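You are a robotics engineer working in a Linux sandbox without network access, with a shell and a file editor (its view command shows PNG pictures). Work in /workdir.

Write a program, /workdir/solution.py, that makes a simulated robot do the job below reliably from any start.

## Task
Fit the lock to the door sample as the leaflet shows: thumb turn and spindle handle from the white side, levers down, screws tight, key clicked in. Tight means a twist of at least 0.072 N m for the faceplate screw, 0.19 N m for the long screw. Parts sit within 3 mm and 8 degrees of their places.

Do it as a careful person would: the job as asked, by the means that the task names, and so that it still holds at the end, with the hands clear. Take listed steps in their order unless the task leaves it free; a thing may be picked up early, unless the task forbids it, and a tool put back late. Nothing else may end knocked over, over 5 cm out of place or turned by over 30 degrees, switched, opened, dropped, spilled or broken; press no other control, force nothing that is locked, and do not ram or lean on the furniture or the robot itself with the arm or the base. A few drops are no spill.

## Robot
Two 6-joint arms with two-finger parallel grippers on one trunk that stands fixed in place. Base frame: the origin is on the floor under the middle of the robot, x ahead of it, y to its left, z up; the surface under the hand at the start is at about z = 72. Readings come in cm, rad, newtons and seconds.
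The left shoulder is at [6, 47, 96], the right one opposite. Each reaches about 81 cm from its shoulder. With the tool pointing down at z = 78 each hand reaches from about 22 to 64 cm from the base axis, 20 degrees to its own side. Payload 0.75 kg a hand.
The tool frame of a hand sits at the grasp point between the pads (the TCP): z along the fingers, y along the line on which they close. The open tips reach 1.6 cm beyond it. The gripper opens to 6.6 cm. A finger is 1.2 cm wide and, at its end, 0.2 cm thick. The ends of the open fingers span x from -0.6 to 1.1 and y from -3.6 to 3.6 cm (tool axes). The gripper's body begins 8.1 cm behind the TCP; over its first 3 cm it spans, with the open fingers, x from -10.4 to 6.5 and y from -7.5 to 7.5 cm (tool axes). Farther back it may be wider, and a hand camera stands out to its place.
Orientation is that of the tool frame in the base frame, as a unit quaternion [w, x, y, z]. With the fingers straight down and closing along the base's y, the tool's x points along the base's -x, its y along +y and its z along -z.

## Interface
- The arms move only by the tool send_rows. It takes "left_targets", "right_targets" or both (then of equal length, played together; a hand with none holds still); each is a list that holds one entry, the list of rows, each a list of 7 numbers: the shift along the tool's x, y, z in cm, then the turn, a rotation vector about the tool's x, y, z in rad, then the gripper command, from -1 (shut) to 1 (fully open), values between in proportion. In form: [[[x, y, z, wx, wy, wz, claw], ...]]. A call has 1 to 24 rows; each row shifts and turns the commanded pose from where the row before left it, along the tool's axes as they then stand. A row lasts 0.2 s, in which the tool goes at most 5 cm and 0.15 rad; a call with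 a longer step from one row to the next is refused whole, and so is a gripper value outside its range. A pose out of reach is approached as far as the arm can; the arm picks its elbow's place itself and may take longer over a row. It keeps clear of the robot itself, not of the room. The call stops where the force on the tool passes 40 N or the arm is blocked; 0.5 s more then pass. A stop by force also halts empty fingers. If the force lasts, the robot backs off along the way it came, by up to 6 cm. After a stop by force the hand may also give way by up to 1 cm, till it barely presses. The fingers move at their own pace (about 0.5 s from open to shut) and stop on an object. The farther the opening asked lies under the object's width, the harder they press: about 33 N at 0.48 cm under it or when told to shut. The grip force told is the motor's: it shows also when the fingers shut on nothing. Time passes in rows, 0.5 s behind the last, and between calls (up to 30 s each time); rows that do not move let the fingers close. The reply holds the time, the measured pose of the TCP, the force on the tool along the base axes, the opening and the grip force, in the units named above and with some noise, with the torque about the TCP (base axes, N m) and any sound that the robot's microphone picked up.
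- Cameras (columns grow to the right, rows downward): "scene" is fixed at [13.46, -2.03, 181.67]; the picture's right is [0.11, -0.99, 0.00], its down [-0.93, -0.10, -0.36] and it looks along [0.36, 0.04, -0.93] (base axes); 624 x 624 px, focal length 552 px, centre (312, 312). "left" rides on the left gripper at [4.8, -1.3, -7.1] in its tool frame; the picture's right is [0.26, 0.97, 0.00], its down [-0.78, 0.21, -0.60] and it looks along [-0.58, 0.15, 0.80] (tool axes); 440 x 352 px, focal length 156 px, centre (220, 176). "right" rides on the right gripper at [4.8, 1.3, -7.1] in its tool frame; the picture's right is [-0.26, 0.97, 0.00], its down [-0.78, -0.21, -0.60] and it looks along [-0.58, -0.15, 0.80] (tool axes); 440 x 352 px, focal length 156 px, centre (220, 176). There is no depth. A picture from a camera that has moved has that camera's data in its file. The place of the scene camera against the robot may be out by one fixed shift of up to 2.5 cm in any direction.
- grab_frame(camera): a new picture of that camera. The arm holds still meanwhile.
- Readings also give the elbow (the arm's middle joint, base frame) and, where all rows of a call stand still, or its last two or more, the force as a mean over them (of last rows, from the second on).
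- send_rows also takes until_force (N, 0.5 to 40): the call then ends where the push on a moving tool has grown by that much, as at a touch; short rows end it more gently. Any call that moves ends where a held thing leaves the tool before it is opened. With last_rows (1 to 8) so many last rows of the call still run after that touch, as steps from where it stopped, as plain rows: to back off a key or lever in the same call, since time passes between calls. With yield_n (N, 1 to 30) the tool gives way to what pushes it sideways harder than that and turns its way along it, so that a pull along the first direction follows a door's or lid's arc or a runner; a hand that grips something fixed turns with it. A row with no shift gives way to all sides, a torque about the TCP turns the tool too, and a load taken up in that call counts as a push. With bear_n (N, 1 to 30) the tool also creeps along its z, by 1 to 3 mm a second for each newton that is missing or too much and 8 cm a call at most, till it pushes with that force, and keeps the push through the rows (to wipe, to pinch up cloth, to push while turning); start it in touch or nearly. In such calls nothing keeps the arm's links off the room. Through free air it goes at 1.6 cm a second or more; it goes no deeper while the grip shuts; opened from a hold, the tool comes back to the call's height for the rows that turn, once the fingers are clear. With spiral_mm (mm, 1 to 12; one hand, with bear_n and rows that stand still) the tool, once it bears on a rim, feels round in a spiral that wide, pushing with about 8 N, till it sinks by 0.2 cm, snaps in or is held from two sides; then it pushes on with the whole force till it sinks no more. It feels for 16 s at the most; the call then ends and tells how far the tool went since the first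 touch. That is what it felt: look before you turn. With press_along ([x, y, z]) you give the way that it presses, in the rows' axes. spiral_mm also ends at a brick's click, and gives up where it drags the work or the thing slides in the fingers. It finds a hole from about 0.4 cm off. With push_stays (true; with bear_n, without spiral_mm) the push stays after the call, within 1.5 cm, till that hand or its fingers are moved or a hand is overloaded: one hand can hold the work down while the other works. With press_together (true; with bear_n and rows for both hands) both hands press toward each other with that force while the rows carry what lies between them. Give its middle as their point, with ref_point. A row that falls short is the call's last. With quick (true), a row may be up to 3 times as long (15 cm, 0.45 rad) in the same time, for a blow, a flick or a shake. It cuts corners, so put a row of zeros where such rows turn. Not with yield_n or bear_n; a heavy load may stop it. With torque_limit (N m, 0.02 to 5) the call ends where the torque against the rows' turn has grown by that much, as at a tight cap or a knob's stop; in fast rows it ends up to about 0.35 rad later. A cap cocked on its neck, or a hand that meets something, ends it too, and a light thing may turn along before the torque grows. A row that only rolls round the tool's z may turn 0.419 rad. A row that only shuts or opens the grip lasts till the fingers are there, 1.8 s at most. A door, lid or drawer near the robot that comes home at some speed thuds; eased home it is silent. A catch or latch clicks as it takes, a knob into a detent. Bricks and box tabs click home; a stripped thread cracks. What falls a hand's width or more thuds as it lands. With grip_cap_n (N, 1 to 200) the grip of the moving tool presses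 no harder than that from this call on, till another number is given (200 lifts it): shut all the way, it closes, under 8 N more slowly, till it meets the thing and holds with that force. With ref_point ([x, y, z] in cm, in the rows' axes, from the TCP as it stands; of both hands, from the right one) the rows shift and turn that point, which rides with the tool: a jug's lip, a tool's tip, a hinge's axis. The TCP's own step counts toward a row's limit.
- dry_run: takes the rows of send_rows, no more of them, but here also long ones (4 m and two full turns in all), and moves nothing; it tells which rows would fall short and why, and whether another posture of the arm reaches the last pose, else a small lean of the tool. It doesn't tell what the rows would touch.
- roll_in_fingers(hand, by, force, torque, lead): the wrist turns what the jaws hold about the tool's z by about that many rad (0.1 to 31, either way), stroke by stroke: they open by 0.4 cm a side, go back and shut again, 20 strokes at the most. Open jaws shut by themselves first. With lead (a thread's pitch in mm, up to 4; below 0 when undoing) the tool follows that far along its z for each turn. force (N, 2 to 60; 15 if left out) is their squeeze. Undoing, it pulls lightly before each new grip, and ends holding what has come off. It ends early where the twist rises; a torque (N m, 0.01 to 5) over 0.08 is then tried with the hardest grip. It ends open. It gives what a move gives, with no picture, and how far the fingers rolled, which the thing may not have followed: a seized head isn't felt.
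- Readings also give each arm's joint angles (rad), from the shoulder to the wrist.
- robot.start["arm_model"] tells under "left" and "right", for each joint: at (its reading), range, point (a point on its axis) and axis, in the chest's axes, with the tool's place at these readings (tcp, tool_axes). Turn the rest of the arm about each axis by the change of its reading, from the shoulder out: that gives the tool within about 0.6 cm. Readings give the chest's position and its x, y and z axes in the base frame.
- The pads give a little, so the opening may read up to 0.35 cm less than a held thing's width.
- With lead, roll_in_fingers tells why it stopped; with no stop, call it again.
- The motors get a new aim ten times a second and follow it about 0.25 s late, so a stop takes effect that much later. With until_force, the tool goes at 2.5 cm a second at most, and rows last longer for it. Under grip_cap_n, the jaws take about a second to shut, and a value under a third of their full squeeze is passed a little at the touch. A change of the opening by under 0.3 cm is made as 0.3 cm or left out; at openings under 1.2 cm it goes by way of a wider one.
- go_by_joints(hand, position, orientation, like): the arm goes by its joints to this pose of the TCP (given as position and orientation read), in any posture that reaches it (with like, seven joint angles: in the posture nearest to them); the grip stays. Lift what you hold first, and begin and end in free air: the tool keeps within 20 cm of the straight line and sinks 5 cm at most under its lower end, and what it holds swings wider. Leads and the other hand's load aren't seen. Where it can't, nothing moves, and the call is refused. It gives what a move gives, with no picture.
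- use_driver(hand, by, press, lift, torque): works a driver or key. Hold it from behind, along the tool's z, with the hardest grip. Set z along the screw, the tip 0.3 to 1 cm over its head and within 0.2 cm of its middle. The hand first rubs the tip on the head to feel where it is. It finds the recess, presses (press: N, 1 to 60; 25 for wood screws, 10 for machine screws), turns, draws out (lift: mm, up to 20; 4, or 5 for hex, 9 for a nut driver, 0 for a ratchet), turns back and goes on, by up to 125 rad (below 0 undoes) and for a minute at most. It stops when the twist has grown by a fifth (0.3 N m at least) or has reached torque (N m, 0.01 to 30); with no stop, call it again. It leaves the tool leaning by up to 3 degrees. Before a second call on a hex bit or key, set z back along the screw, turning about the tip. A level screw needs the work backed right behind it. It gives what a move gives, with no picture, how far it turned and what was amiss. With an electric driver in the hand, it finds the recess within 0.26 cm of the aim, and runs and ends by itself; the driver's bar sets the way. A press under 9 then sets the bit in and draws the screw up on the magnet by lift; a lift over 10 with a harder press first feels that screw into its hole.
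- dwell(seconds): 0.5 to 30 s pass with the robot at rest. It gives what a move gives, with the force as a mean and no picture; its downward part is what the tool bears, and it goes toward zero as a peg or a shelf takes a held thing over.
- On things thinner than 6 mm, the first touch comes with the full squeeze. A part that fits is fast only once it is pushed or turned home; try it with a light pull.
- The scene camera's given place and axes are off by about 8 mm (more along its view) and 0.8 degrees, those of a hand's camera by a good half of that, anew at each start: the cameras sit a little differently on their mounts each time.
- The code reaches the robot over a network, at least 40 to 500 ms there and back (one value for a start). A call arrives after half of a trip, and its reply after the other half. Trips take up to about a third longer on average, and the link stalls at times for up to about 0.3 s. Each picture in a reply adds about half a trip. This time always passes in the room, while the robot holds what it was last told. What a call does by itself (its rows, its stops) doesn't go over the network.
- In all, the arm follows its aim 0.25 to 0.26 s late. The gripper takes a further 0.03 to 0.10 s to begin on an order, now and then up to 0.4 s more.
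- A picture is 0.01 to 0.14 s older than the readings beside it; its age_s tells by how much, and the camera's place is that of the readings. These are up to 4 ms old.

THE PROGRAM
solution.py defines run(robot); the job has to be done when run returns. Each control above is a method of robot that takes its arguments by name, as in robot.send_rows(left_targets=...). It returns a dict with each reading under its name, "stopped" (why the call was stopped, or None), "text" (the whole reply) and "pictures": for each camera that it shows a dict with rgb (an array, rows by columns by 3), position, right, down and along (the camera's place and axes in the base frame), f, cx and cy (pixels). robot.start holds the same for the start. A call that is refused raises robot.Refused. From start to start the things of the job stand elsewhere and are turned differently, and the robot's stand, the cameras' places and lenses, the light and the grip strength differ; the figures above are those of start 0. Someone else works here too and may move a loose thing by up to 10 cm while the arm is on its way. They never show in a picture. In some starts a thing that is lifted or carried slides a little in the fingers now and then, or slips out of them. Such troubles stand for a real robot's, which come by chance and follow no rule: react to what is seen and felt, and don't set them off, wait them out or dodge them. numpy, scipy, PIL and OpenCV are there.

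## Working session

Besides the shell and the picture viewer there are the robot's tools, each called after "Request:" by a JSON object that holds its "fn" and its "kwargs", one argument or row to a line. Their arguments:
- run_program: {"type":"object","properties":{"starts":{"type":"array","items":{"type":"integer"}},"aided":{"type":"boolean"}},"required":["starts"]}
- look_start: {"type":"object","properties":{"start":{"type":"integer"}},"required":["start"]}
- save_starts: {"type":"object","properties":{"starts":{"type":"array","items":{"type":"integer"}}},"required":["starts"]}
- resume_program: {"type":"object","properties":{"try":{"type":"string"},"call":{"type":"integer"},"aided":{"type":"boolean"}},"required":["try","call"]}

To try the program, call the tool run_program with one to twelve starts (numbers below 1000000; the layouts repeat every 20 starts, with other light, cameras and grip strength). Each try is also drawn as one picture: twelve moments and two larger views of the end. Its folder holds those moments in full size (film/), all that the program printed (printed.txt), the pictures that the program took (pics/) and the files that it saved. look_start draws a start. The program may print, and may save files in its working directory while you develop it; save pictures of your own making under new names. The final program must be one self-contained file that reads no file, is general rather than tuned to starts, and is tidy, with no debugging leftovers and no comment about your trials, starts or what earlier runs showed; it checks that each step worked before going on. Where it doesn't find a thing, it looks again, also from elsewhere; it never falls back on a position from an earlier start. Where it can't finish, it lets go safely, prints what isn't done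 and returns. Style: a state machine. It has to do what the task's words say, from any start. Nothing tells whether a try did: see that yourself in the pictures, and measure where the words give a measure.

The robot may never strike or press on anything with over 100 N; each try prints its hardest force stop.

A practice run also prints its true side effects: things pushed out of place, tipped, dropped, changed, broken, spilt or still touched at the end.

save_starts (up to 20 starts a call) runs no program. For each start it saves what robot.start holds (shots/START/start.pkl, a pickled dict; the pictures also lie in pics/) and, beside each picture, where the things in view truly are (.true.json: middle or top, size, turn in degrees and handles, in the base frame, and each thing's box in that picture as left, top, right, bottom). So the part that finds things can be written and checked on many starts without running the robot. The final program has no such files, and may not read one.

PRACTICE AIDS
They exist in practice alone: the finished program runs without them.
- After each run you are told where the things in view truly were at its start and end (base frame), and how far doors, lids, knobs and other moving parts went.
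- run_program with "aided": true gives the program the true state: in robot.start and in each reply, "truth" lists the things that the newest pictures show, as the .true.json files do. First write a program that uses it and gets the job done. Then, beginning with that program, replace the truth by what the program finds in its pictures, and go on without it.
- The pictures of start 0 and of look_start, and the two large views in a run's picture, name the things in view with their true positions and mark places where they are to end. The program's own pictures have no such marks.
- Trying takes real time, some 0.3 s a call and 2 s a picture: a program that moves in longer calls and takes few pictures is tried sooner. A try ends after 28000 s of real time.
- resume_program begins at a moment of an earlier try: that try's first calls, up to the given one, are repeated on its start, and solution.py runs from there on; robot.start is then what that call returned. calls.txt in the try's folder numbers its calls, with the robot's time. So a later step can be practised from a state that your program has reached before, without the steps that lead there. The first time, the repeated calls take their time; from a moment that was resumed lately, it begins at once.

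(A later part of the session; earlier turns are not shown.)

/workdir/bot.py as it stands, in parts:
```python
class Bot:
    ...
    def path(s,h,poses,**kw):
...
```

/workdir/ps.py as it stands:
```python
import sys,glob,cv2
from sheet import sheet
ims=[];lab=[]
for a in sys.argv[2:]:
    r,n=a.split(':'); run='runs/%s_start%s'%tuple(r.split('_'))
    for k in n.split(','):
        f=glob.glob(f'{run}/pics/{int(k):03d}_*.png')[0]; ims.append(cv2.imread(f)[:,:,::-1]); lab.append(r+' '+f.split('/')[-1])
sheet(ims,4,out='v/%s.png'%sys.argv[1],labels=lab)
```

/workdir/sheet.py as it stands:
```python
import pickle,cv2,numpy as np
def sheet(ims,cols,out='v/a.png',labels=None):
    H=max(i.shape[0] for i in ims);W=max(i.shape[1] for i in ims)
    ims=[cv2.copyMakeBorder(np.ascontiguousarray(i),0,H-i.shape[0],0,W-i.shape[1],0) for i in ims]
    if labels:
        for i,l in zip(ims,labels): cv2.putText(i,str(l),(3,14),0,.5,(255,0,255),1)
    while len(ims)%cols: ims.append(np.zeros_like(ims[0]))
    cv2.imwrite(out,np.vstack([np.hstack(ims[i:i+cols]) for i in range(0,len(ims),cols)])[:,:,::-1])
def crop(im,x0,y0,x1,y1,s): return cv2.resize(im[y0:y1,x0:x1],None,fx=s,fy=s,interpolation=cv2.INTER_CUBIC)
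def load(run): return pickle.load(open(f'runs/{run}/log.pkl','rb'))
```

```bash
cd /workdir && cat src/75_hands.py src/60_grasps.py
```

```text
# ----------------------------------------------------------------------------
# Taking, handing over and letting go.
# ----------------------------------------------------------------------------

class Handling(Bench):
    course = None       # that of the part that was fetched last

    def clasp(self, arm, part, grasp, standoff):
        """Goes to the standoff, looks, closes in and shuts the fingers on a part."""
        giver, seated = part.bearer, part.parent is self.door
        with part.trying(grasp):
            arm.grip(grasp["opening"])
            arm.travel(standoff)
            for back in (1.8, 0.0):
                if not self.see([arm] if giver is None else [arm, giver], *[self.door] * seated, part):
                    raise Trouble(f"the {part.name} is not where it was")
                ahead = part.pose @ grasp["pose"] @ pose(-back * Z)
                if np.linalg.norm(difference(ahead @ pose(-1.8 * Z), arm.tool.pose)[:3]) > 2:
                    raise Trouble(f"the {part.name} has moved")
                arm.line(ahead)
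            arm.settle(part.pose @ grasp["pose"], doubt(0.12, 1.5), tries=4)
            if not -min(0.5, 0.6 * grasp["width"]) < arm.grip(0) - grasp["width"] < 0.6:
                raise Trouble(f"the fingers missed the {part.name}")

    def brace(self, arm, part, point):
        """Grips a part where it stands, in line with a point, to hold it against the other hand."""
        merits, joints = rate(arm, part, part.grasps, [part.pose])
        merits -= 0.4 * np.linalg.norm(np.cross(place(part.pose, part.grasps["pose"][:, :3, 3]) - point, Y), axis=1)
        for choice in best_of(merits, 60):
            grasp = part.grasps[choice]
            if arm.clearance(joints[choice], [part], grasp["opening"]).min() > 0.5:
                self.clasp(arm, part, grasp, joints[choice, -1])
                arm.backing = arm.tool.pose
                return
        raise Trouble(f"the {arm.name} hand finds no hold on the {part.name}")

    @staticmethod
    def withdraw(arm):
        """Takes a hand that bears nothing away from what it touches."""
        arm.backing = None
        arm.rest()
        if arm.claw == -1:
            arm.grip(arm.opening + 1.5)
        arm.back_off()

    def take(self, arm, part, grasp, standoff):
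        """Takes a part from where it is, be it in the other hand."""
        giver = part.bearer
        self.clasp(arm, part, grasp, standoff)
        self.leave_rest(part)
        part.hand_to(arm.tool)
        arm.load, hand = part, inverse(part.local)
        lever = -place(hand, FINGERTIP)
        part.loosen(doubt([0.06, 0.12, 0.06], 3, hand[:3, :3], lever))
        part.play = doubt([0.3, 0.05, 0.3], [6, 8, 6], hand[:3, :3], lever)
        given, part.taken = part.taken, grasp.copy()
        if giver is not None:
            giver.load = None
            giver.grip(given["opening"])
            giver.back_off()

    def check_hold(self, arm, eyes=(), marks=()):
        """Sees where the marks are, and how the load lies in the hand now."""
        part = arm.load
        seen = self.see([arm, *eyes], *marks, part) if arm.holds else []
        if part not in seen:
            raise Trouble(f"the {part.name} has slipped")
        if marks and marks[0] not in seen:
            raise Trouble(f"the {marks[0].name} is not where it was")

    def regain(self, arm):
        """Looks for the load in the fingers, however it has swung or rolled there; tells whether it is found."""
        part, eye, options = arm.load, arm.other, []
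        with suppress(Trouble):
            self.watch(eye, part.outline(), unit(part.pose[:3, 3] - eye.shoulder[:3, 3]) - 0.4 * Z, 18)
        views, local = {arm: arm.look(), eye: eye.look()}, part.local
        as_wide = part.grasps[np.abs(part.grasps["width"] - arm.opening) < 0.35]
        if not arm.holds and len(as_wide):
            part.taken = as_wide[np.trace(local[:3, :3] @ as_wide["pose"][:, :3, :3], axis1=1, axis2=2).argmax()]
            local = inverse(part.taken["pose"])
        for angle in range(-90, 91, 15):
            part.reset(arm.tool, pose(FINGERTIP, turn(Y * angle * DEG)) @ pose(-FINGERTIP) @ local, 3 * part.play)
            options.append((self.scene.fit(views, part)[0].proof - 0.001 * abs(angle), part.local))
        part.local = max(options, key=lambda option: option[0])[1]
        part.taken["width"] = arm.opening
        return self.scene.sight(views, part)

    @staticmethod
    def let_go(arm, parent=None):
        part = arm.load
        arm.relax()
        part.hand_to(parent)
        part.play, arm.load = None, None
        arm.grip(max(part.taken["opening"], arm.opening))
        arm.back_off()

    def lay_down(self, arm):
        """Lays the load on a free spot of the bench, as low as it can be brought."""
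        part, count = arm.load, 8000
        tools, balls = np.tile(np.eye(4), (count, 1, 1)), part.shape.balls(part.local)
        tools[:, :3, :3] = Rotation.from_quat(RANDOM.normal(size=(count, 4))).as_matrix()
        tools[:, 2, 3] = BENCH + np.maximum((balls[:, 3] - place(tools, balls[:, :3])[..., 2]).max(1) + 0.1,
                                            (HAND_RADII - hands(tools, part.taken["opening"])[..., 2]).max(1) + 0.25)
        tools[:, :2, 3] = RANDOM.uniform((44, 15), (62, 42), (count, 2)) * [1, -arm.sense]
        joints = arm.solve(np.stack([pose(4 * Z) @ tools, tools, tools @ pose(-STANDOFF * Z)], 1))
        centres = place(tools, balls[:, :3])
        room = gaps(centres, balls[:, 3], self.scene.solids([part]))
        merits = np.where((leeway(joints).min(-1) > 0.1) & (room > 0.7),
                          0.4 * np.minimum(room, 3) + 0.1 * np.minimum(room, 8) - centres[..., 2].mean(1), -np.inf)
        for choice in best_of(merits.ravel(), 600):
            tool, way = tools[choice % count], joints[divmod(choice, count)]
            if arm.clearance(way, opening=part.taken["opening"], laden=False).min() > 0.2:
                arm.travel(way[0], pace=3)
                arm.line(tool, free=False)
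                self.let_go(arm)
                part.known = False
                return
        raise Trouble(f"there is no room to lay the {part.name} down")

    @staticmethod
    def first_grasp(part, arm, end_merits, lift):
        """How to take a part up: if it can be with a grasp that suits its end, else with one that leads there,
        else with any, to lay it down in a better way."""
        places = [shifted(part.pose, lift * Z), part.pose]
        for least in (0, -0.4):
            rated = {hand: rate(hand, part, part.grasps, places, least) for hand in (arm, arm.other)}
            for choice in best_of(rated[arm][0] + end_merits, 1):
                return arm, part.grasps[choice], rated[arm][1][choice, -1]
            for hand in (arm.other, arm) if lift else ():
                row = relay(part, hand, part.grasps, rated[hand][0], arm, end_merits)
                if row is not None:
                    return hand, row[0], rated[hand][1][part.grasps == row[0]][0, -1]
        for hand in (arm, arm.other) if lift and part.parent is None and not part.borne else ():
            for choice in best_of(rated[hand][0], 1):
                return hand, part.grasps[choice], rated[hand][1][choice, -1]
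        part.known &= not part.fallen
        raise Trouble(f"the hands find no way to take the {part.name}")

    def pick(self, part, arm, end_merits, lift):
        hand, grasp, standoff = self.first_grasp(part, arm, end_merits, lift)
        self.park(hand.other)
        self.take(hand, part, grasp, standoff)
        part.mishaps, part.fall = 0, None
        hand.line(shifted(hand.tool.pose, lift * Z), free=False)
        self.check_hold(hand)

    def hand_over(self, part, arm, end_merits):
        giver = part.bearer
        row = relay(part, giver, part.held, np.zeros(1), arm, end_merits)
        _, showing, standoff = meeting(part, giver, *row[:2]) if row else (0, None, None)
        self.park(giver.other)
        if showing is None:
            self.lay_down(giver)
            raise Trouble(f"the hands find no way to turn the {part.name} round")
        giver.travel(showing, pace=3)
        if not giver.holds:
            raise Trouble(f"the {part.name} has slipped")
        self.take(giver.other, part, row[1], standoff)
        self.check_hold(giver.other, [giver])

    def fetch(self, arm, course, lift, tilt=180):
        """Gets the part into the arm's hand and, unless it is in its hole already, brings it before that."""
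        part, self.course = course.part, course
        if part.bearer is None:
            self.examine(part, [arm] if course.engaged else self.free_arms)
        end_merits = course.rate(arm, part.grasps)[0]
        if part.bearer is None:
            self.pick(part, arm, end_merits, 0 if course.engaged else lift)
        for _ in range(5):
            merit, seat, posture = course.rate(arm, part.held, least=-0.2)
            course.seat = course.seats[seat[0]]
            if course.engaged:
                misses = [np.linalg.norm(difference(course.place(0, seat), part.pose)) for seat in course.seats]
                course.seat = course.seats[np.argmin(misses)]
                return
            if part.bearer is arm and np.isfinite(merit[0]):
                self.park(arm.other)
                arm.travel(posture[0], pace=3, tilt=tilt)
                return
            self.hand_over(part, arm, end_merits)
        raise Trouble(f"the {part.name} does not come to lie right in the hand")


# ----------------------------------------------------------------------------
# Grasps: which to take, and how to change one by way of the other hand.
# ----------------------------------------------------------------------------

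STANDOFF = 3.5
GRASP = np.dtype([("pose", float, (4, 4)), ("width", float), ("opening", float), ("cost", float), ("final", bool)])


def pinches(point, normal, width, costs, depth=1.0, is_round=False, step=10, final=False):
    """Grasps all round a point, which lies so deep between the fingers. They close along the normal, or
    across it if it is a round bar's axis; `costs` tells for each angle by which they may come askew.
    A final grasp is one with which the part can be put in."""
    skews, angles, sides = (v.ravel() for v in np.meshgrid(list(costs), np.arange(0, 360, step), (1, -1)))
    frame = axes(normal, X if abs(normal[0]) < 0.9 else Y)
    z = (frame @ spin(2, angles * DEG) @ spin(1, -skews * DEG))[..., 0]
    y = sides[:, None] * unit(np.cross(normal, z) if is_round else normal - z * (z @ normal)[:, None])
    grasps = np.zeros(len(z), GRASP)
    grasps["pose"] = np.eye(4)
    grasps["pose"][:, :3, :3] = np.stack([np.cross(y, z), y, z], 2)
    grasps["pose"][:, :3, 3] = point - grasps["pose"][:, :3, :3] @ [FINGERTIP[0], 0, depth]
    grasps["width"], grasps["opening"], grasps["final"] = width, min(1.1 * width + 1.1, 6.6), final
    grasps["cost"] = [costs[skew] for skew in skews]
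    return grasps


def askew(most, step, price, base=0.0):
    return {angle: base + price * abs(angle) for angle in range(-most, most + 1, step)}


def leading(point, way, width, depth=1.0):
    """Final grasps that lead a part along a level way: square to it, from above and behind, the camera on top."""
    grasps = pinches(point, X, width, askew(8, 4, 0.15), depth, step=5, final=True)
    up, along = grasps["pose"][:, 2, 0], grasps["pose"][:, :3, 2]
    pitch = np.arctan2(-along[:, 2], along @ way) / DEG
    grasps["cost"] += 0.05 * np.abs(pitch - 35)
    return grasps[(up > 0) & (pitch > 18) & (pitch < 62)]


class Part(Thing):
    """A thing that the hands can take with these grasps. It is so heavy about its centre, and may lie
    on the bench in these stances."""

    def __init__(self, scene, name, shape, grasps, stances, weight=0.0, centre=(0, 0, 0)):
        super().__init__(scene, name, shape)
        self.stances, self.weight, self.centre = stances, weight, centre
        self.taken, self.mishaps = None, 0      # the last grasp, and the troubles since it was picked up
        grasps = np.concatenate(grasps)
        path = np.stack([grasps["pose"] @ pose(-back * Z) for back in (0, 1, 2, STANDOFF)])
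        room = gaps(hands(path, grasps["opening"]), HAND_RADII, shape.solids).min(0)
        grasps["cost"] += 2 * np.maximum(0.5 - room, 0)
        self.grasps = grasps[room > 0.1]

    @property
    def bearer(self):
        return next((arm for arm in self.scene.arms if arm.load is self), None)

    @property
    def held(self):
        """The grasp as it is now, in an array of one."""
        grasps = np.array([self.taken])
        grasps["pose"] = inverse(self.local)
        grasps["final"] = self.grasps["final"][self.like(grasps[0], 22)].any()
        return grasps

    @contextmanager
    def trying(self, grasp):
        """A grasp with which something fails stays dearer, so that the next attempt differs."""
        alike = self.like(grasp, 15)
        self.grasps["cost"][alike] += 1
        yield
        self.grasps["cost"][alike] -= 1

    def like(self, grasp, angle):
        """Which of the part's grasps lie near to this one."""
        change = inverse(grasp["pose"]) @ self.grasps["pose"]
        return ((np.linalg.norm(change[:, :3, 3], axis=1) < 1.2)
                & (np.trace(change, axis1=1, axis2=2) > 2 + 2 * np.cos(angle * DEG)))


def rate(arm, part, grasps, places, least=0.0, without=()):
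    """For each grasp: how well the arm can follow the part through these places and draw back from
    the last, and the postures for that."""
    poses = grasps["pose"]
    joints = arm.solve(np.stack([*(where @ poses for where in places), places[-1] @ poses @ pose(-STANDOFF * Z)], 1))
    valid = (leeway(joints).min(-1) > 0.02) & (np.nan_to_num(np.abs(np.diff(joints, axis=-2))).max((-1, -2)) < 1.2)
    gap = np.full(valid.shape, -1.0)
    if valid.any():
        openings = grasps["opening"][np.nonzero(valid)[1], None]
        gap[valid] = arm.clearance(joints[valid], [part, *without], openings, laden=False, alone=True).min(-1)
    merit = np.where(gap > least, ease(joints).min(-1) + 2 * np.minimum(gap, 0.5) + 0.5 * np.minimum(gap, 2), -np.inf)
    return merit.max(0) - grasps["cost"], joints[merit.argmax(0), np.arange(len(grasps))]


def best_of(merits, count):
    order = np.argsort(-merits)[:count]
    return order[np.isfinite(merits[order])]


def concord(these, those):
    """For each pair of grasps, how well two hands can be at a part by them at once, both shut and open."""
    angle = np.arccos(np.clip(these["pose"][:, :3, 2] @ those["pose"][:, :3, 2].T, -1, 1)) / DEG
    room = np.where(angle > 85, 2.5, 0)
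    for jaws in ("width", "opening"):
        others = hands(those["pose"], those[jaws])
        for row, hand in zip(room, hands(these["pose"], these[jaws])):
            apart = row > 0.5
            distances = (cdist(others[apart].reshape(-1, 3), hand) - HAND_RADII).min(1)
            row[apart] = np.minimum((distances.reshape(-1, len(HAND_RADII)) - HAND_RADII).min(1), row[apart])
    return np.where(room > 0.5, room + 2 * np.minimum(room, 1) - 0.02 * np.abs(angle - 120), -np.inf)


def meeting(part, giver, held, grasp):
    """Postures in which one hand shows the part and the other stands before it, if it can be with both
    cameras looking down, a heavy part upright and a light one well over the bench; and their merit."""
    count, taker, is_heavy, choices = 5000, giver.other, part.weight > 2, []
    places = np.tile(np.eye(4), (count, 1, 1))
    places[:, :3, :3] = Rotation.from_quat(RANDOM.normal(size=(count, 4))).as_matrix()
    middles = RANDOM.uniform((37, -12, 94), (48 if is_heavy else 52, 12, 110), (count, 3))
    places[:, :3, 3] = middles - places[:, :3, :3] @ (held["pose"][:3, 3] + grasp["pose"][:3, 3]) / 2
    merit = 8 * (places[:, 2, 2] - 1) if is_heavy else 0.2 * np.minimum(middles[:, 0] - part.scene.edge - 17, 0)
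    merit -= 0.04 * (middles[:, 2] - 94)
    for arm, tools in ((giver, places[:, None] @ held["pose"]),
                       (taker, places[:, None] @ grasp["pose"] @ [np.eye(4), pose(-STANDOFF * Z)])):
        joints = arm.solve(tools)
        merits = np.where(leeway(joints).min(-1) > 0.08, ease(joints).min(-1), -np.inf)
        choices.append(joints[merits.argmax(0), np.arange(count)])
        merit += merits.max(0) + 3 * np.minimum(-(tools[:, 0] @ arm.camera.local)[:, 2, 2], 0.75)
    for i in best_of(merit, 40):
        showing, taking = choices[0][i, 0], choices[1][i]
        (first, radii), (second, _) = (giver.balls(showing, held["opening"], False),
                                       taker.balls(taking[0], grasp["opening"], False))
        balls = part.shape.balls(places[i])
        if min(giver.clearance(showing, [part], laden=False, alone=True),
               taker.clearance(taking, [part], laden=False, alone=True).min(),
               gaps(balls[:, :3], balls[:, 3], part.scene.solids([part]))) > 2.5 \
                and (cdist(first, second) - radii - radii[:, None]).min() > 0.6:
            return merit[i], showing, taking[1]
    return -np.inf, None, None


def relay(part, bearer, starts, start_merits, arm, end_merits):
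    """The best row of grasps, hand after hand, from one of the starts to a good one of the arm."""
    first, last = best_of(start_merits, 80), best_of(end_merits, 20)
    if not len(first) or not len(last):
        return None
    starts, ends = starts[first], part.grasps[last]
    if bearer is not arm:
        merit = start_merits[first, None] + concord(starts, ends) + end_merits[last]
        rows = [(merit.flat[k], [starts[k // len(ends)], ends[k % len(ends)]]) for k in best_of(merit.ravel(), 10)]
    else:
        before = start_merits[first, None] + concord(starts, part.grasps)
        after = end_merits[last, None] + concord(ends, part.grasps)
        merit = before.max(0) + after.max(0) - part.grasps["cost"]
        rows = [(merit[k], [starts[before[:, k].argmax()], part.grasps[k], ends[after[:, k].argmax()]])
                for k in best_of(merit, 40)[::2]]
    arms = [bearer, bearer.other]
    merits = np.array([merit + sum(meeting(part, *step)[0] for step in zip(arms, row, row[1:])) for merit, row in rows])
    return next((rows[k][1] for k in best_of(merits, 1)), None)


class Course:
    """The straight way by which a part goes home. Seats and way are in the frame of the parent, and each seat
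    may have a cost; the part's tip comes to the hole when it is `entry` short of its seat."""

    def __init__(self, part, parent, seats, way, tip, entry, hover=2.5, snaps=False, costs=0):
        self.part, self.parent, self.seats, self.seat, self.snaps = part, parent, seats, seats[0], snaps
        self.along, self.tip, self.entry, self.hover = way, np.array(tip, float), entry, entry + hover
        self.trim, self.costs = np.zeros(6), np.reshape(costs, (-1, 1))

    @property
    def way(self):
        return self.parent.pose[:3, :3] @ self.along

    @property
    def frame(self):
        return axes(self.way, X)

    def place(self, short, seat=None):
        return self.parent.pose @ pose(-short * self.along) @ (self.seat if seat is None else seat)

    def tool(self, short, aside=(0, 0)):
        return shifted(self.place(short) @ inverse(self.part.local), self.frame[:, :2] @ aside)

    def miss(self):
        """Where the tip is against its seat: across the way in two directions, and along it."""
        return (place(self.part.pose, self.tip) - place(self.place(0), self.tip)) @ self.frame

    @property
    def short(self):
        return -self.miss()[2]

    @property
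    def astray(self):
        return np.linalg.norm(self.miss()[:2])

    @property
    def engaged(self):
        """Whether the tip is in the hole."""
        return self.part.known and self.astray < 0.7 and -1.5 < self.short < self.entry - 0.3

    def is_home(self, near=0.3):
        """Whether the part has snapped in, if it is one that does, or else lies so near to its seat."""
        return self.part.scene.snapped and self.short < 0.8 if self.snaps else self.short < near

    def rate(self, arm, grasps, least=0.0):
        """For each grasp the merit of the best seat, that seat's number, and the posture before it."""
        final, counts = grasps["final"], (len(self.seats), len(grasps))
        merits, joints = np.full(counts, -np.inf), np.zeros((*counts, 5, 6))
        for i, seat in enumerate(self.seats):
            places = [self.place(short, seat) for short in (self.hover, self.entry, self.entry / 2, 0)]
            merits[i, final], joints[i, final] = rate(arm, self.part, grasps[final], places, least)
        merits -= self.costs
        best = merits.argmax(0)
        return merits.max(0), best, joints[best, np.arange(len(grasps)), 0]
```

```bash
cd /workdir && python3 ps.py a 154_704:616,617,621,623,640,643,650,652,680,684,687,691; sed -n 590,680p runs/154_start704/calls.txt | tr '\n' ';'; echo; cat runs/154_start704/pics/650_right.json; echo; cat runs/154_start704/pics/652_right.json;  ls runs/154_start703/pics/*.png | xargs -n1 basename | tr '\n' ' ' | sed 's/.png//g; s/_left/l/g; s/_right/r/g'; echo; ls runs/154_start700/pics/*.png | tail -8
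```

```text
590 1214.0 s send_rows;591 1219.6 s send_rows;592 1222.8 s send_rows;593 1223.0 s grab_frame;594 1224.7 s send_rows;595 1224.9 s grab_frame;596 1226.7 s send_rows;597 1228.0 s send_rows;598 1229.0 s send_rows;599 1230.0 s send_rows;600 1230.9 s send_rows;601 1232.2 s send_rows;602 1234.0 s send_rows;603 1235.6 s send_rows;604 1237.2 s send_rows;605 1238.4 s send_rows;606 1239.3 s send_rows;607 1240.4 s send_rows;608 1241.6 s send_rows;609 1242.6 s send_rows;610 1243.5 s send_rows;611 1244.7 s send_rows;612 1246.0 s send_rows;613 1247.0 s send_rows;614 1248.0 s send_rows;615 1248.9 s send_rows;616 1250.1 s go_by_joints;617 1251.0 s send_rows;618 1252.4 s send_rows;619 1254.4 s send_rows;620 1260.0 s send_rows;621 1262.8 s send_rows;622 1267.6 s send_rows;623 1267.8 s grab_frame;624 1272.9 s send_rows;625 1276.5 s send_rows;626 1276.8 s grab_frame;627 1280.7 s send_rows;628 1284.7 s send_rows;629 1285.0 s grab_frame;630 1288.2 s send_rows;631 1289.6 s send_rows;632 1292.9 s send_rows;633 1293.1 s grab_frame;634 1294.9 s send_rows;635 1295.2 s grab_frame;636 1297.0 s send_rows;637 1298.1 s send_rows;638 1299.5 s send_rows;639 1301.7 s send_rows;640 1301.9 s grab_frame;641 1304.7 s send_rows;642 1310.4 s send_rows;643 1311.6 s send_rows;644 1315.5 s send_rows;645 1315.7 s grab_frame;646 1316.1 s grab_frame;647 1319.1 s send_rows;648 1319.3 s grab_frame;649 1319.7 s grab_frame;650 1321.7 s send_rows;651 1322.9 s send_rows;652 1324.3 s send_rows;653 1325.7 s send_rows;654 1327.6 s send_rows;655 1328.0 s grab_frame;656 1328.3 s grab_frame;657 1333.3 s send_rows;658 1337.4 s send_rows;659 1338.5 s send_rows;660 1343.9 s send_rows;661 1344.2 s grab_frame;662 1344.5 s grab_frame;663 1346.9 s send_rows;664 1347.1 s grab_frame;665 1347.5 s grab_frame;666 1349.4 s send_rows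;667 1350.6 s send_rows;668 1352.1 s send_rows;669 1353.4 s send_rows;670 1355.4 s send_rows;671 1355.6 s grab_frame;672 1356.0 s grab_frame;673 1362.2 s send_rows;674 1364.5 s send_rows;675 1369.5 s send_rows;676 1375.3 s send_rows;677 1376.7 s send_rows;678 1376.9 s grab_frame;679 1377.3 s grab_frame;680 1380.6 s send_rows;
{"position": [50.18, -4.52, 100.59], "right": [-0.1996, -0.9741, -0.1061], "down": [-0.9774, 0.1903, 0.0917], "along": [-0.0691, 0.122, -0.9901], "f": 156.0, "cx": 220.0, "cy": 176.0, "age_s": 0.11}
{"position": [50.77, -4.65, 99.88], "right": [-0.1937, -0.9738, -0.1199], "down": [-0.9795, 0.1852, 0.0786], "along": [-0.0544, 0.1327, -0.9896], "f": 156.0, "cx": 220.0, "cy": 176.0, "age_s": 0.106}000l 000r 000_scene 003l 006l 008l 011l 013l 018r 021r 023r 026r 028r 033l 037r 042l 045l 047l 050l 052l 057r 060r 062r 065r 067r 073l 080r 088r 090r 1004l 1007r 1011r 1015r 1017r 1022r 1027l 1028r 1030l 1031r 1036l 1037r 1043r 1044l 1046r 1047l 1052r 1053l 1058r 1059l 1061r 1062l 1069l 1072l 1102r 1103l 1106r 1110r 1112r 1116r 1121l 1122r 1124l 1125r 1134l 1135r 1142r 1143l 1145r 1146l 1153r 1154l 1160r 1161l 1163r 1164l 1179r 1180l 1184r 1185l 1190l 1192l 1217l 1220r 125l 129r 132l 138l 141l 147l 152l 153r 155l 156r 179l 180r 183r 189r 191r 196r 204r 205l 207r 208l 216r 217l 220r 224r 226r 230r 236r 237l 239r 240l 249r 250l 252r 259r 261r 269r 273r 274l 276r 277l 300r 301l 303r 304l 324r 325r 327r 339r 341l 348l 350l 356l 362l 363r 365l 366r 372l 373r 390l 391r 395l 396r 399r 404r 407r 411r 417r 418l 420r 421l 436r 437l 440r 445r 447r 453r 459r 460l 462r 463l 482r 483r 485r 505r 510r 512r 530l 533r 536l 540l 542l 546l 553r 554l 556r 557l 571l 574r 578l 581l 583l 585l 587l 591r 593r 595r 597r 599r 604r 606r 609r 612r 614r 619l 621l 623l 625l 627l 632r 638l 642r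 646r 648r 651l 653l 655l 657l 659l 664r 666r 668r 670r 672r 676r 678r 680r 682r 684r 689l 691l 693l 696l 698l 701r 707l 710r 713r 715r 718l 720l 723l 725l 727l 731r 733r 735r 737r 739r 743r 745r 747r 750r 752r 759l 762l 764l 766l 768l 772l 774l 776l 778l 780l 784r 786r 788r 790r 793r 797r 799r 802r 804r 806r 812l 815l 817l 819l 821l 829l 832r 836l 838l 840l 842l 844l 848r 850r 852r 854r 856r 861r 863r 865r 868r 870r 876l 878l 880l 882l 884l 887r 891r 893r 897r 904l 905r 907l 908r 913l 914r 919l 920r 922l 923r 940l 941r 945l 946r 952l 954l 970l 973r 979l 981l 
runs/154_start700/pics/979_right.png
runs/154_start700/pics/983_right.png
runs/154_start700/pics/985_right.png
runs/154_start700/pics/990_right.png
runs/154_start700/pics/995_left.png
runs/154_start700/pics/996_right.png
runs/154_start700/pics/998_left.png
runs/154_start700/pics/999_right.png
```

View /workdir/v/a.png

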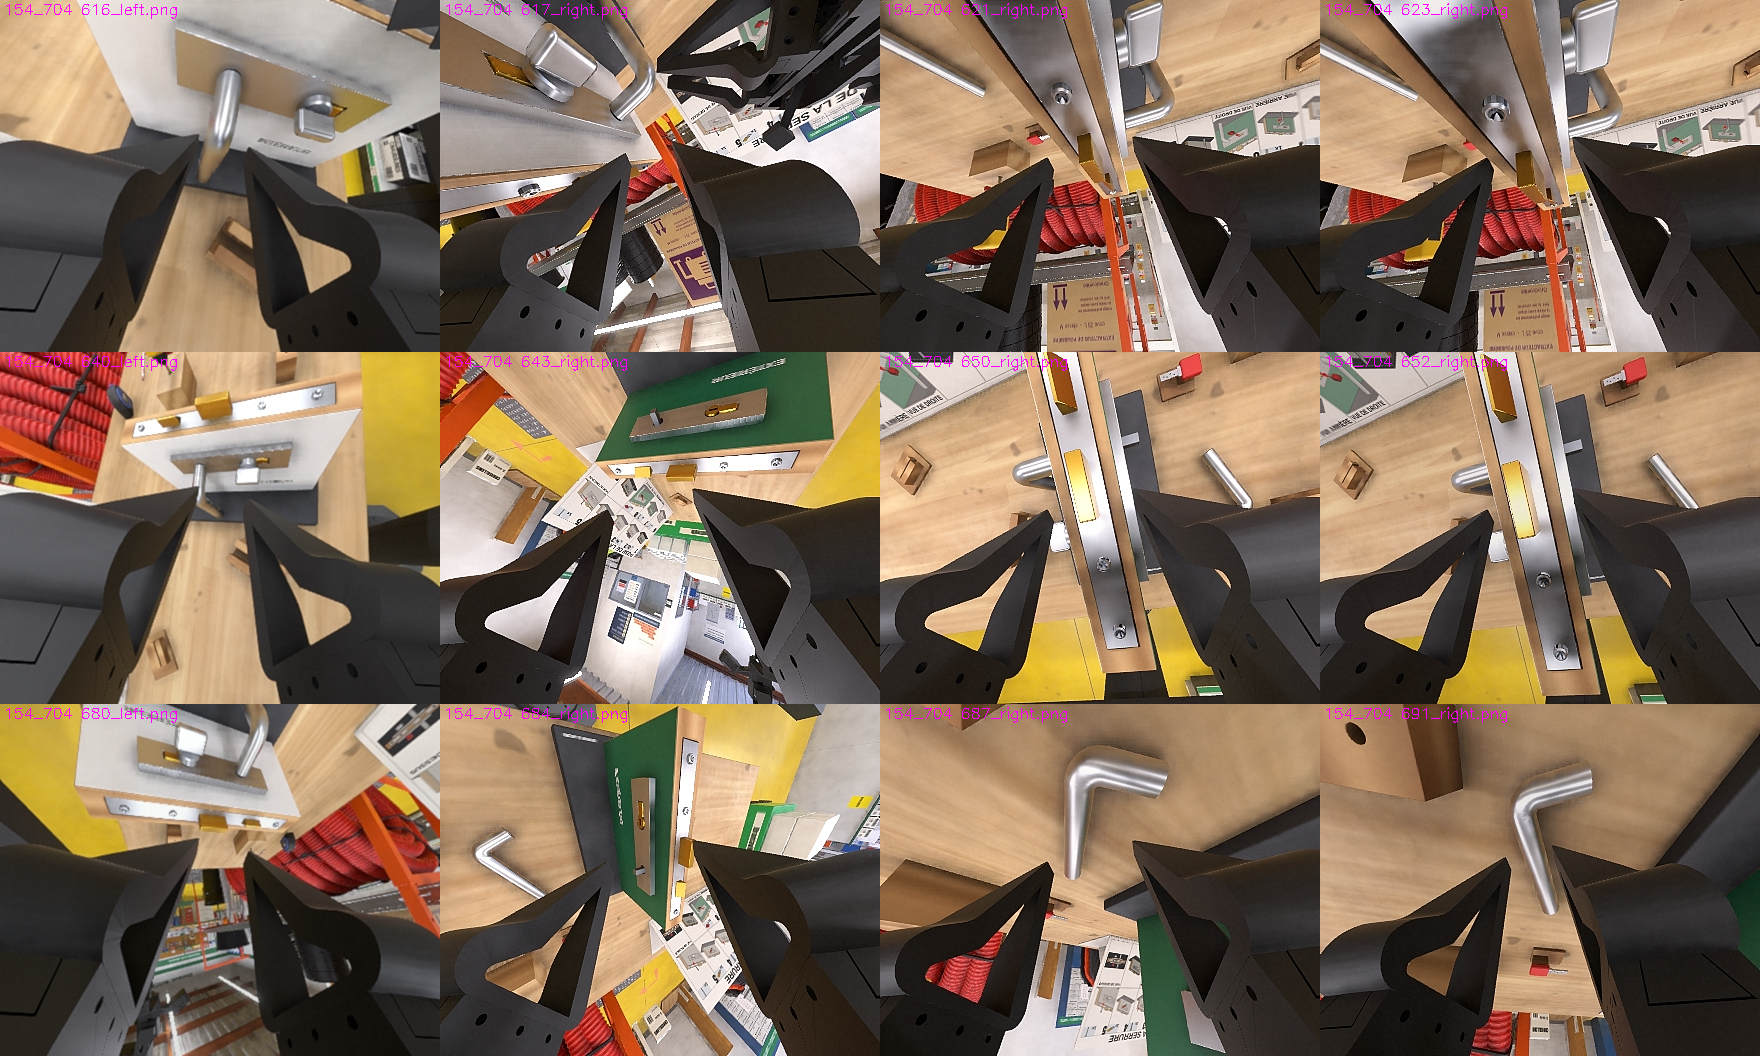

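```bash
cd /workdir && L=$(ls runs/154_start700/pics/*.png | xargs -n1 basename | sort -n | tail -4 | cut -d_ -f1 | tr '\n' ',' | sed 's/,$//'); python3 ps.py a 154_700:$L 154_703:553,554,556,557,571,574,632,646,648,701,713,715,887,891,893,897
```

```text
(no output)
```

View /workdir/v/a.png

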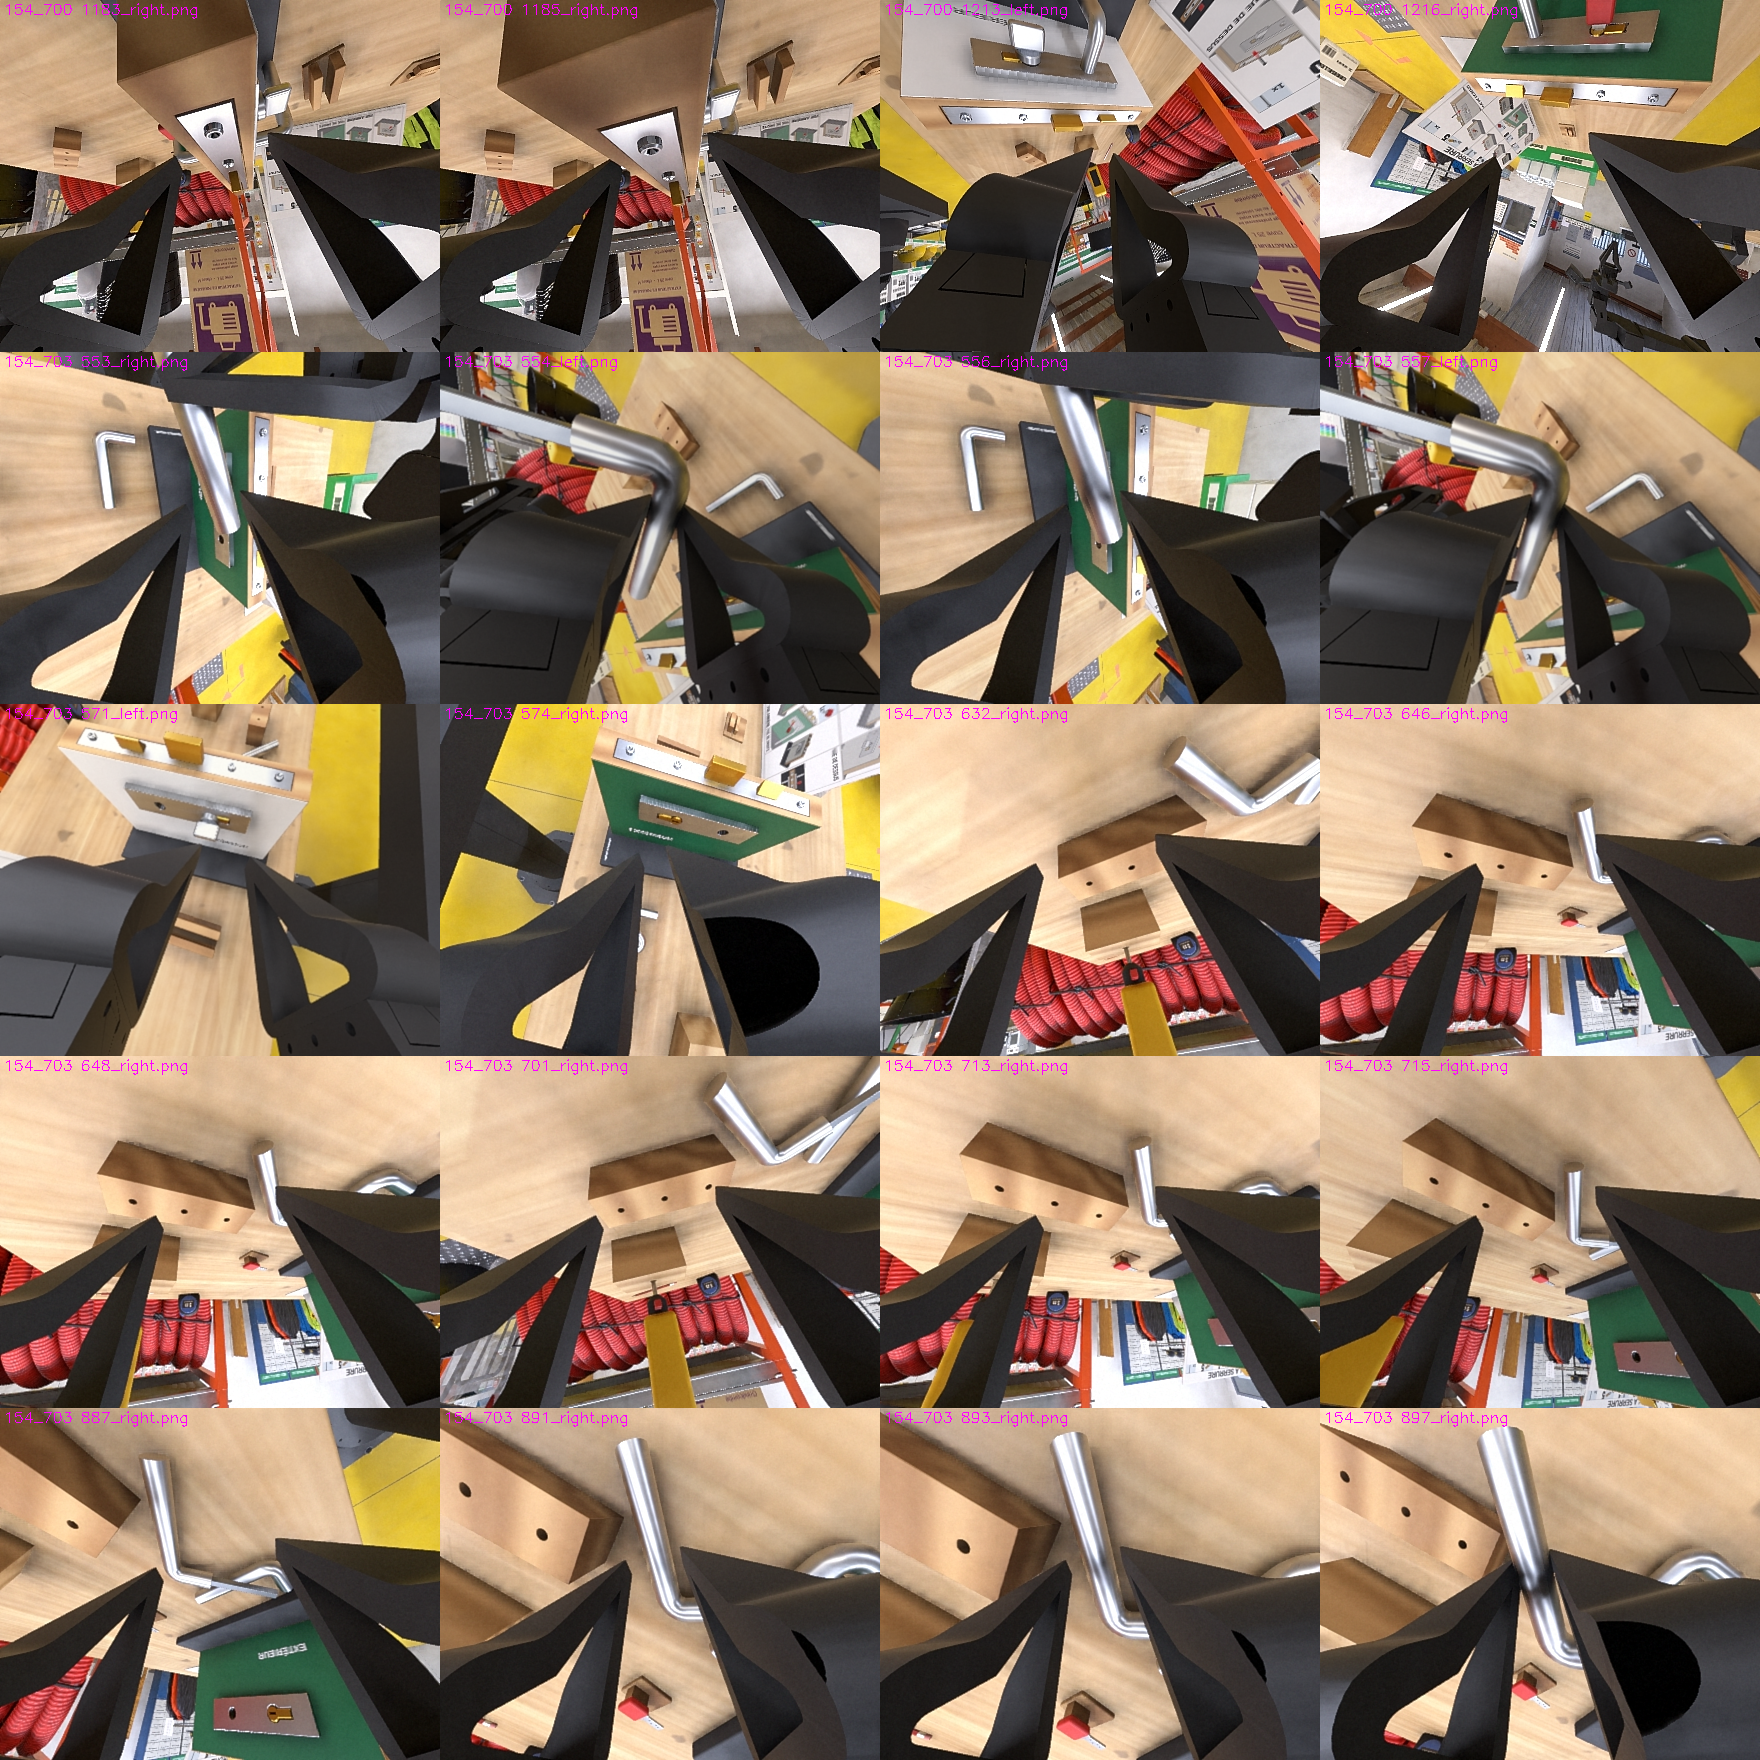

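```bash
cd /workdir && cat > t_far.py <<'E'
import sys,glob,json,numpy as np,cv2
from sheet import sheet
run=sys.argv[1]; fs=sorted(glob.glob(f'runs/{run}/pics/*.png'),key=lambda f:int(f.split('/')[-1].split('_')[0]))
import os
ims=[];lab=[]
for f in fs[-int(sys.argv[2]):]:
    ims.append(cv2.imread(f)[:,:,::-1]); lab.append(os.path.basename(f))
sheet(ims[::1],8,out='v/a.png',labels=lab)
im=cv2.imread('v/a.png'); cv2.imwrite('v/a.png',cv2.resize(im,None,fx=.55,fy=.55,interpolation=cv2.INTER_AREA))
E
python3 - <<'E'
import cv2,numpy as np
a=cv2.imread('/workdir/runs/154_start700/pics/1213_left.png')[90:150,50:290]
b=cv2.imread('/workdir/runs/154_start700/pics/1216_right.png')[65:125,130:370]
cv2.imwrite('/workdir/v/b.png',cv2.resize(np.vstack([a,b]),None,fx=6,fy=6,interpolation=cv2.INTER_CUBIC))
E
python3 t_far.py 154_start700 64
```

```text
(no output)
```

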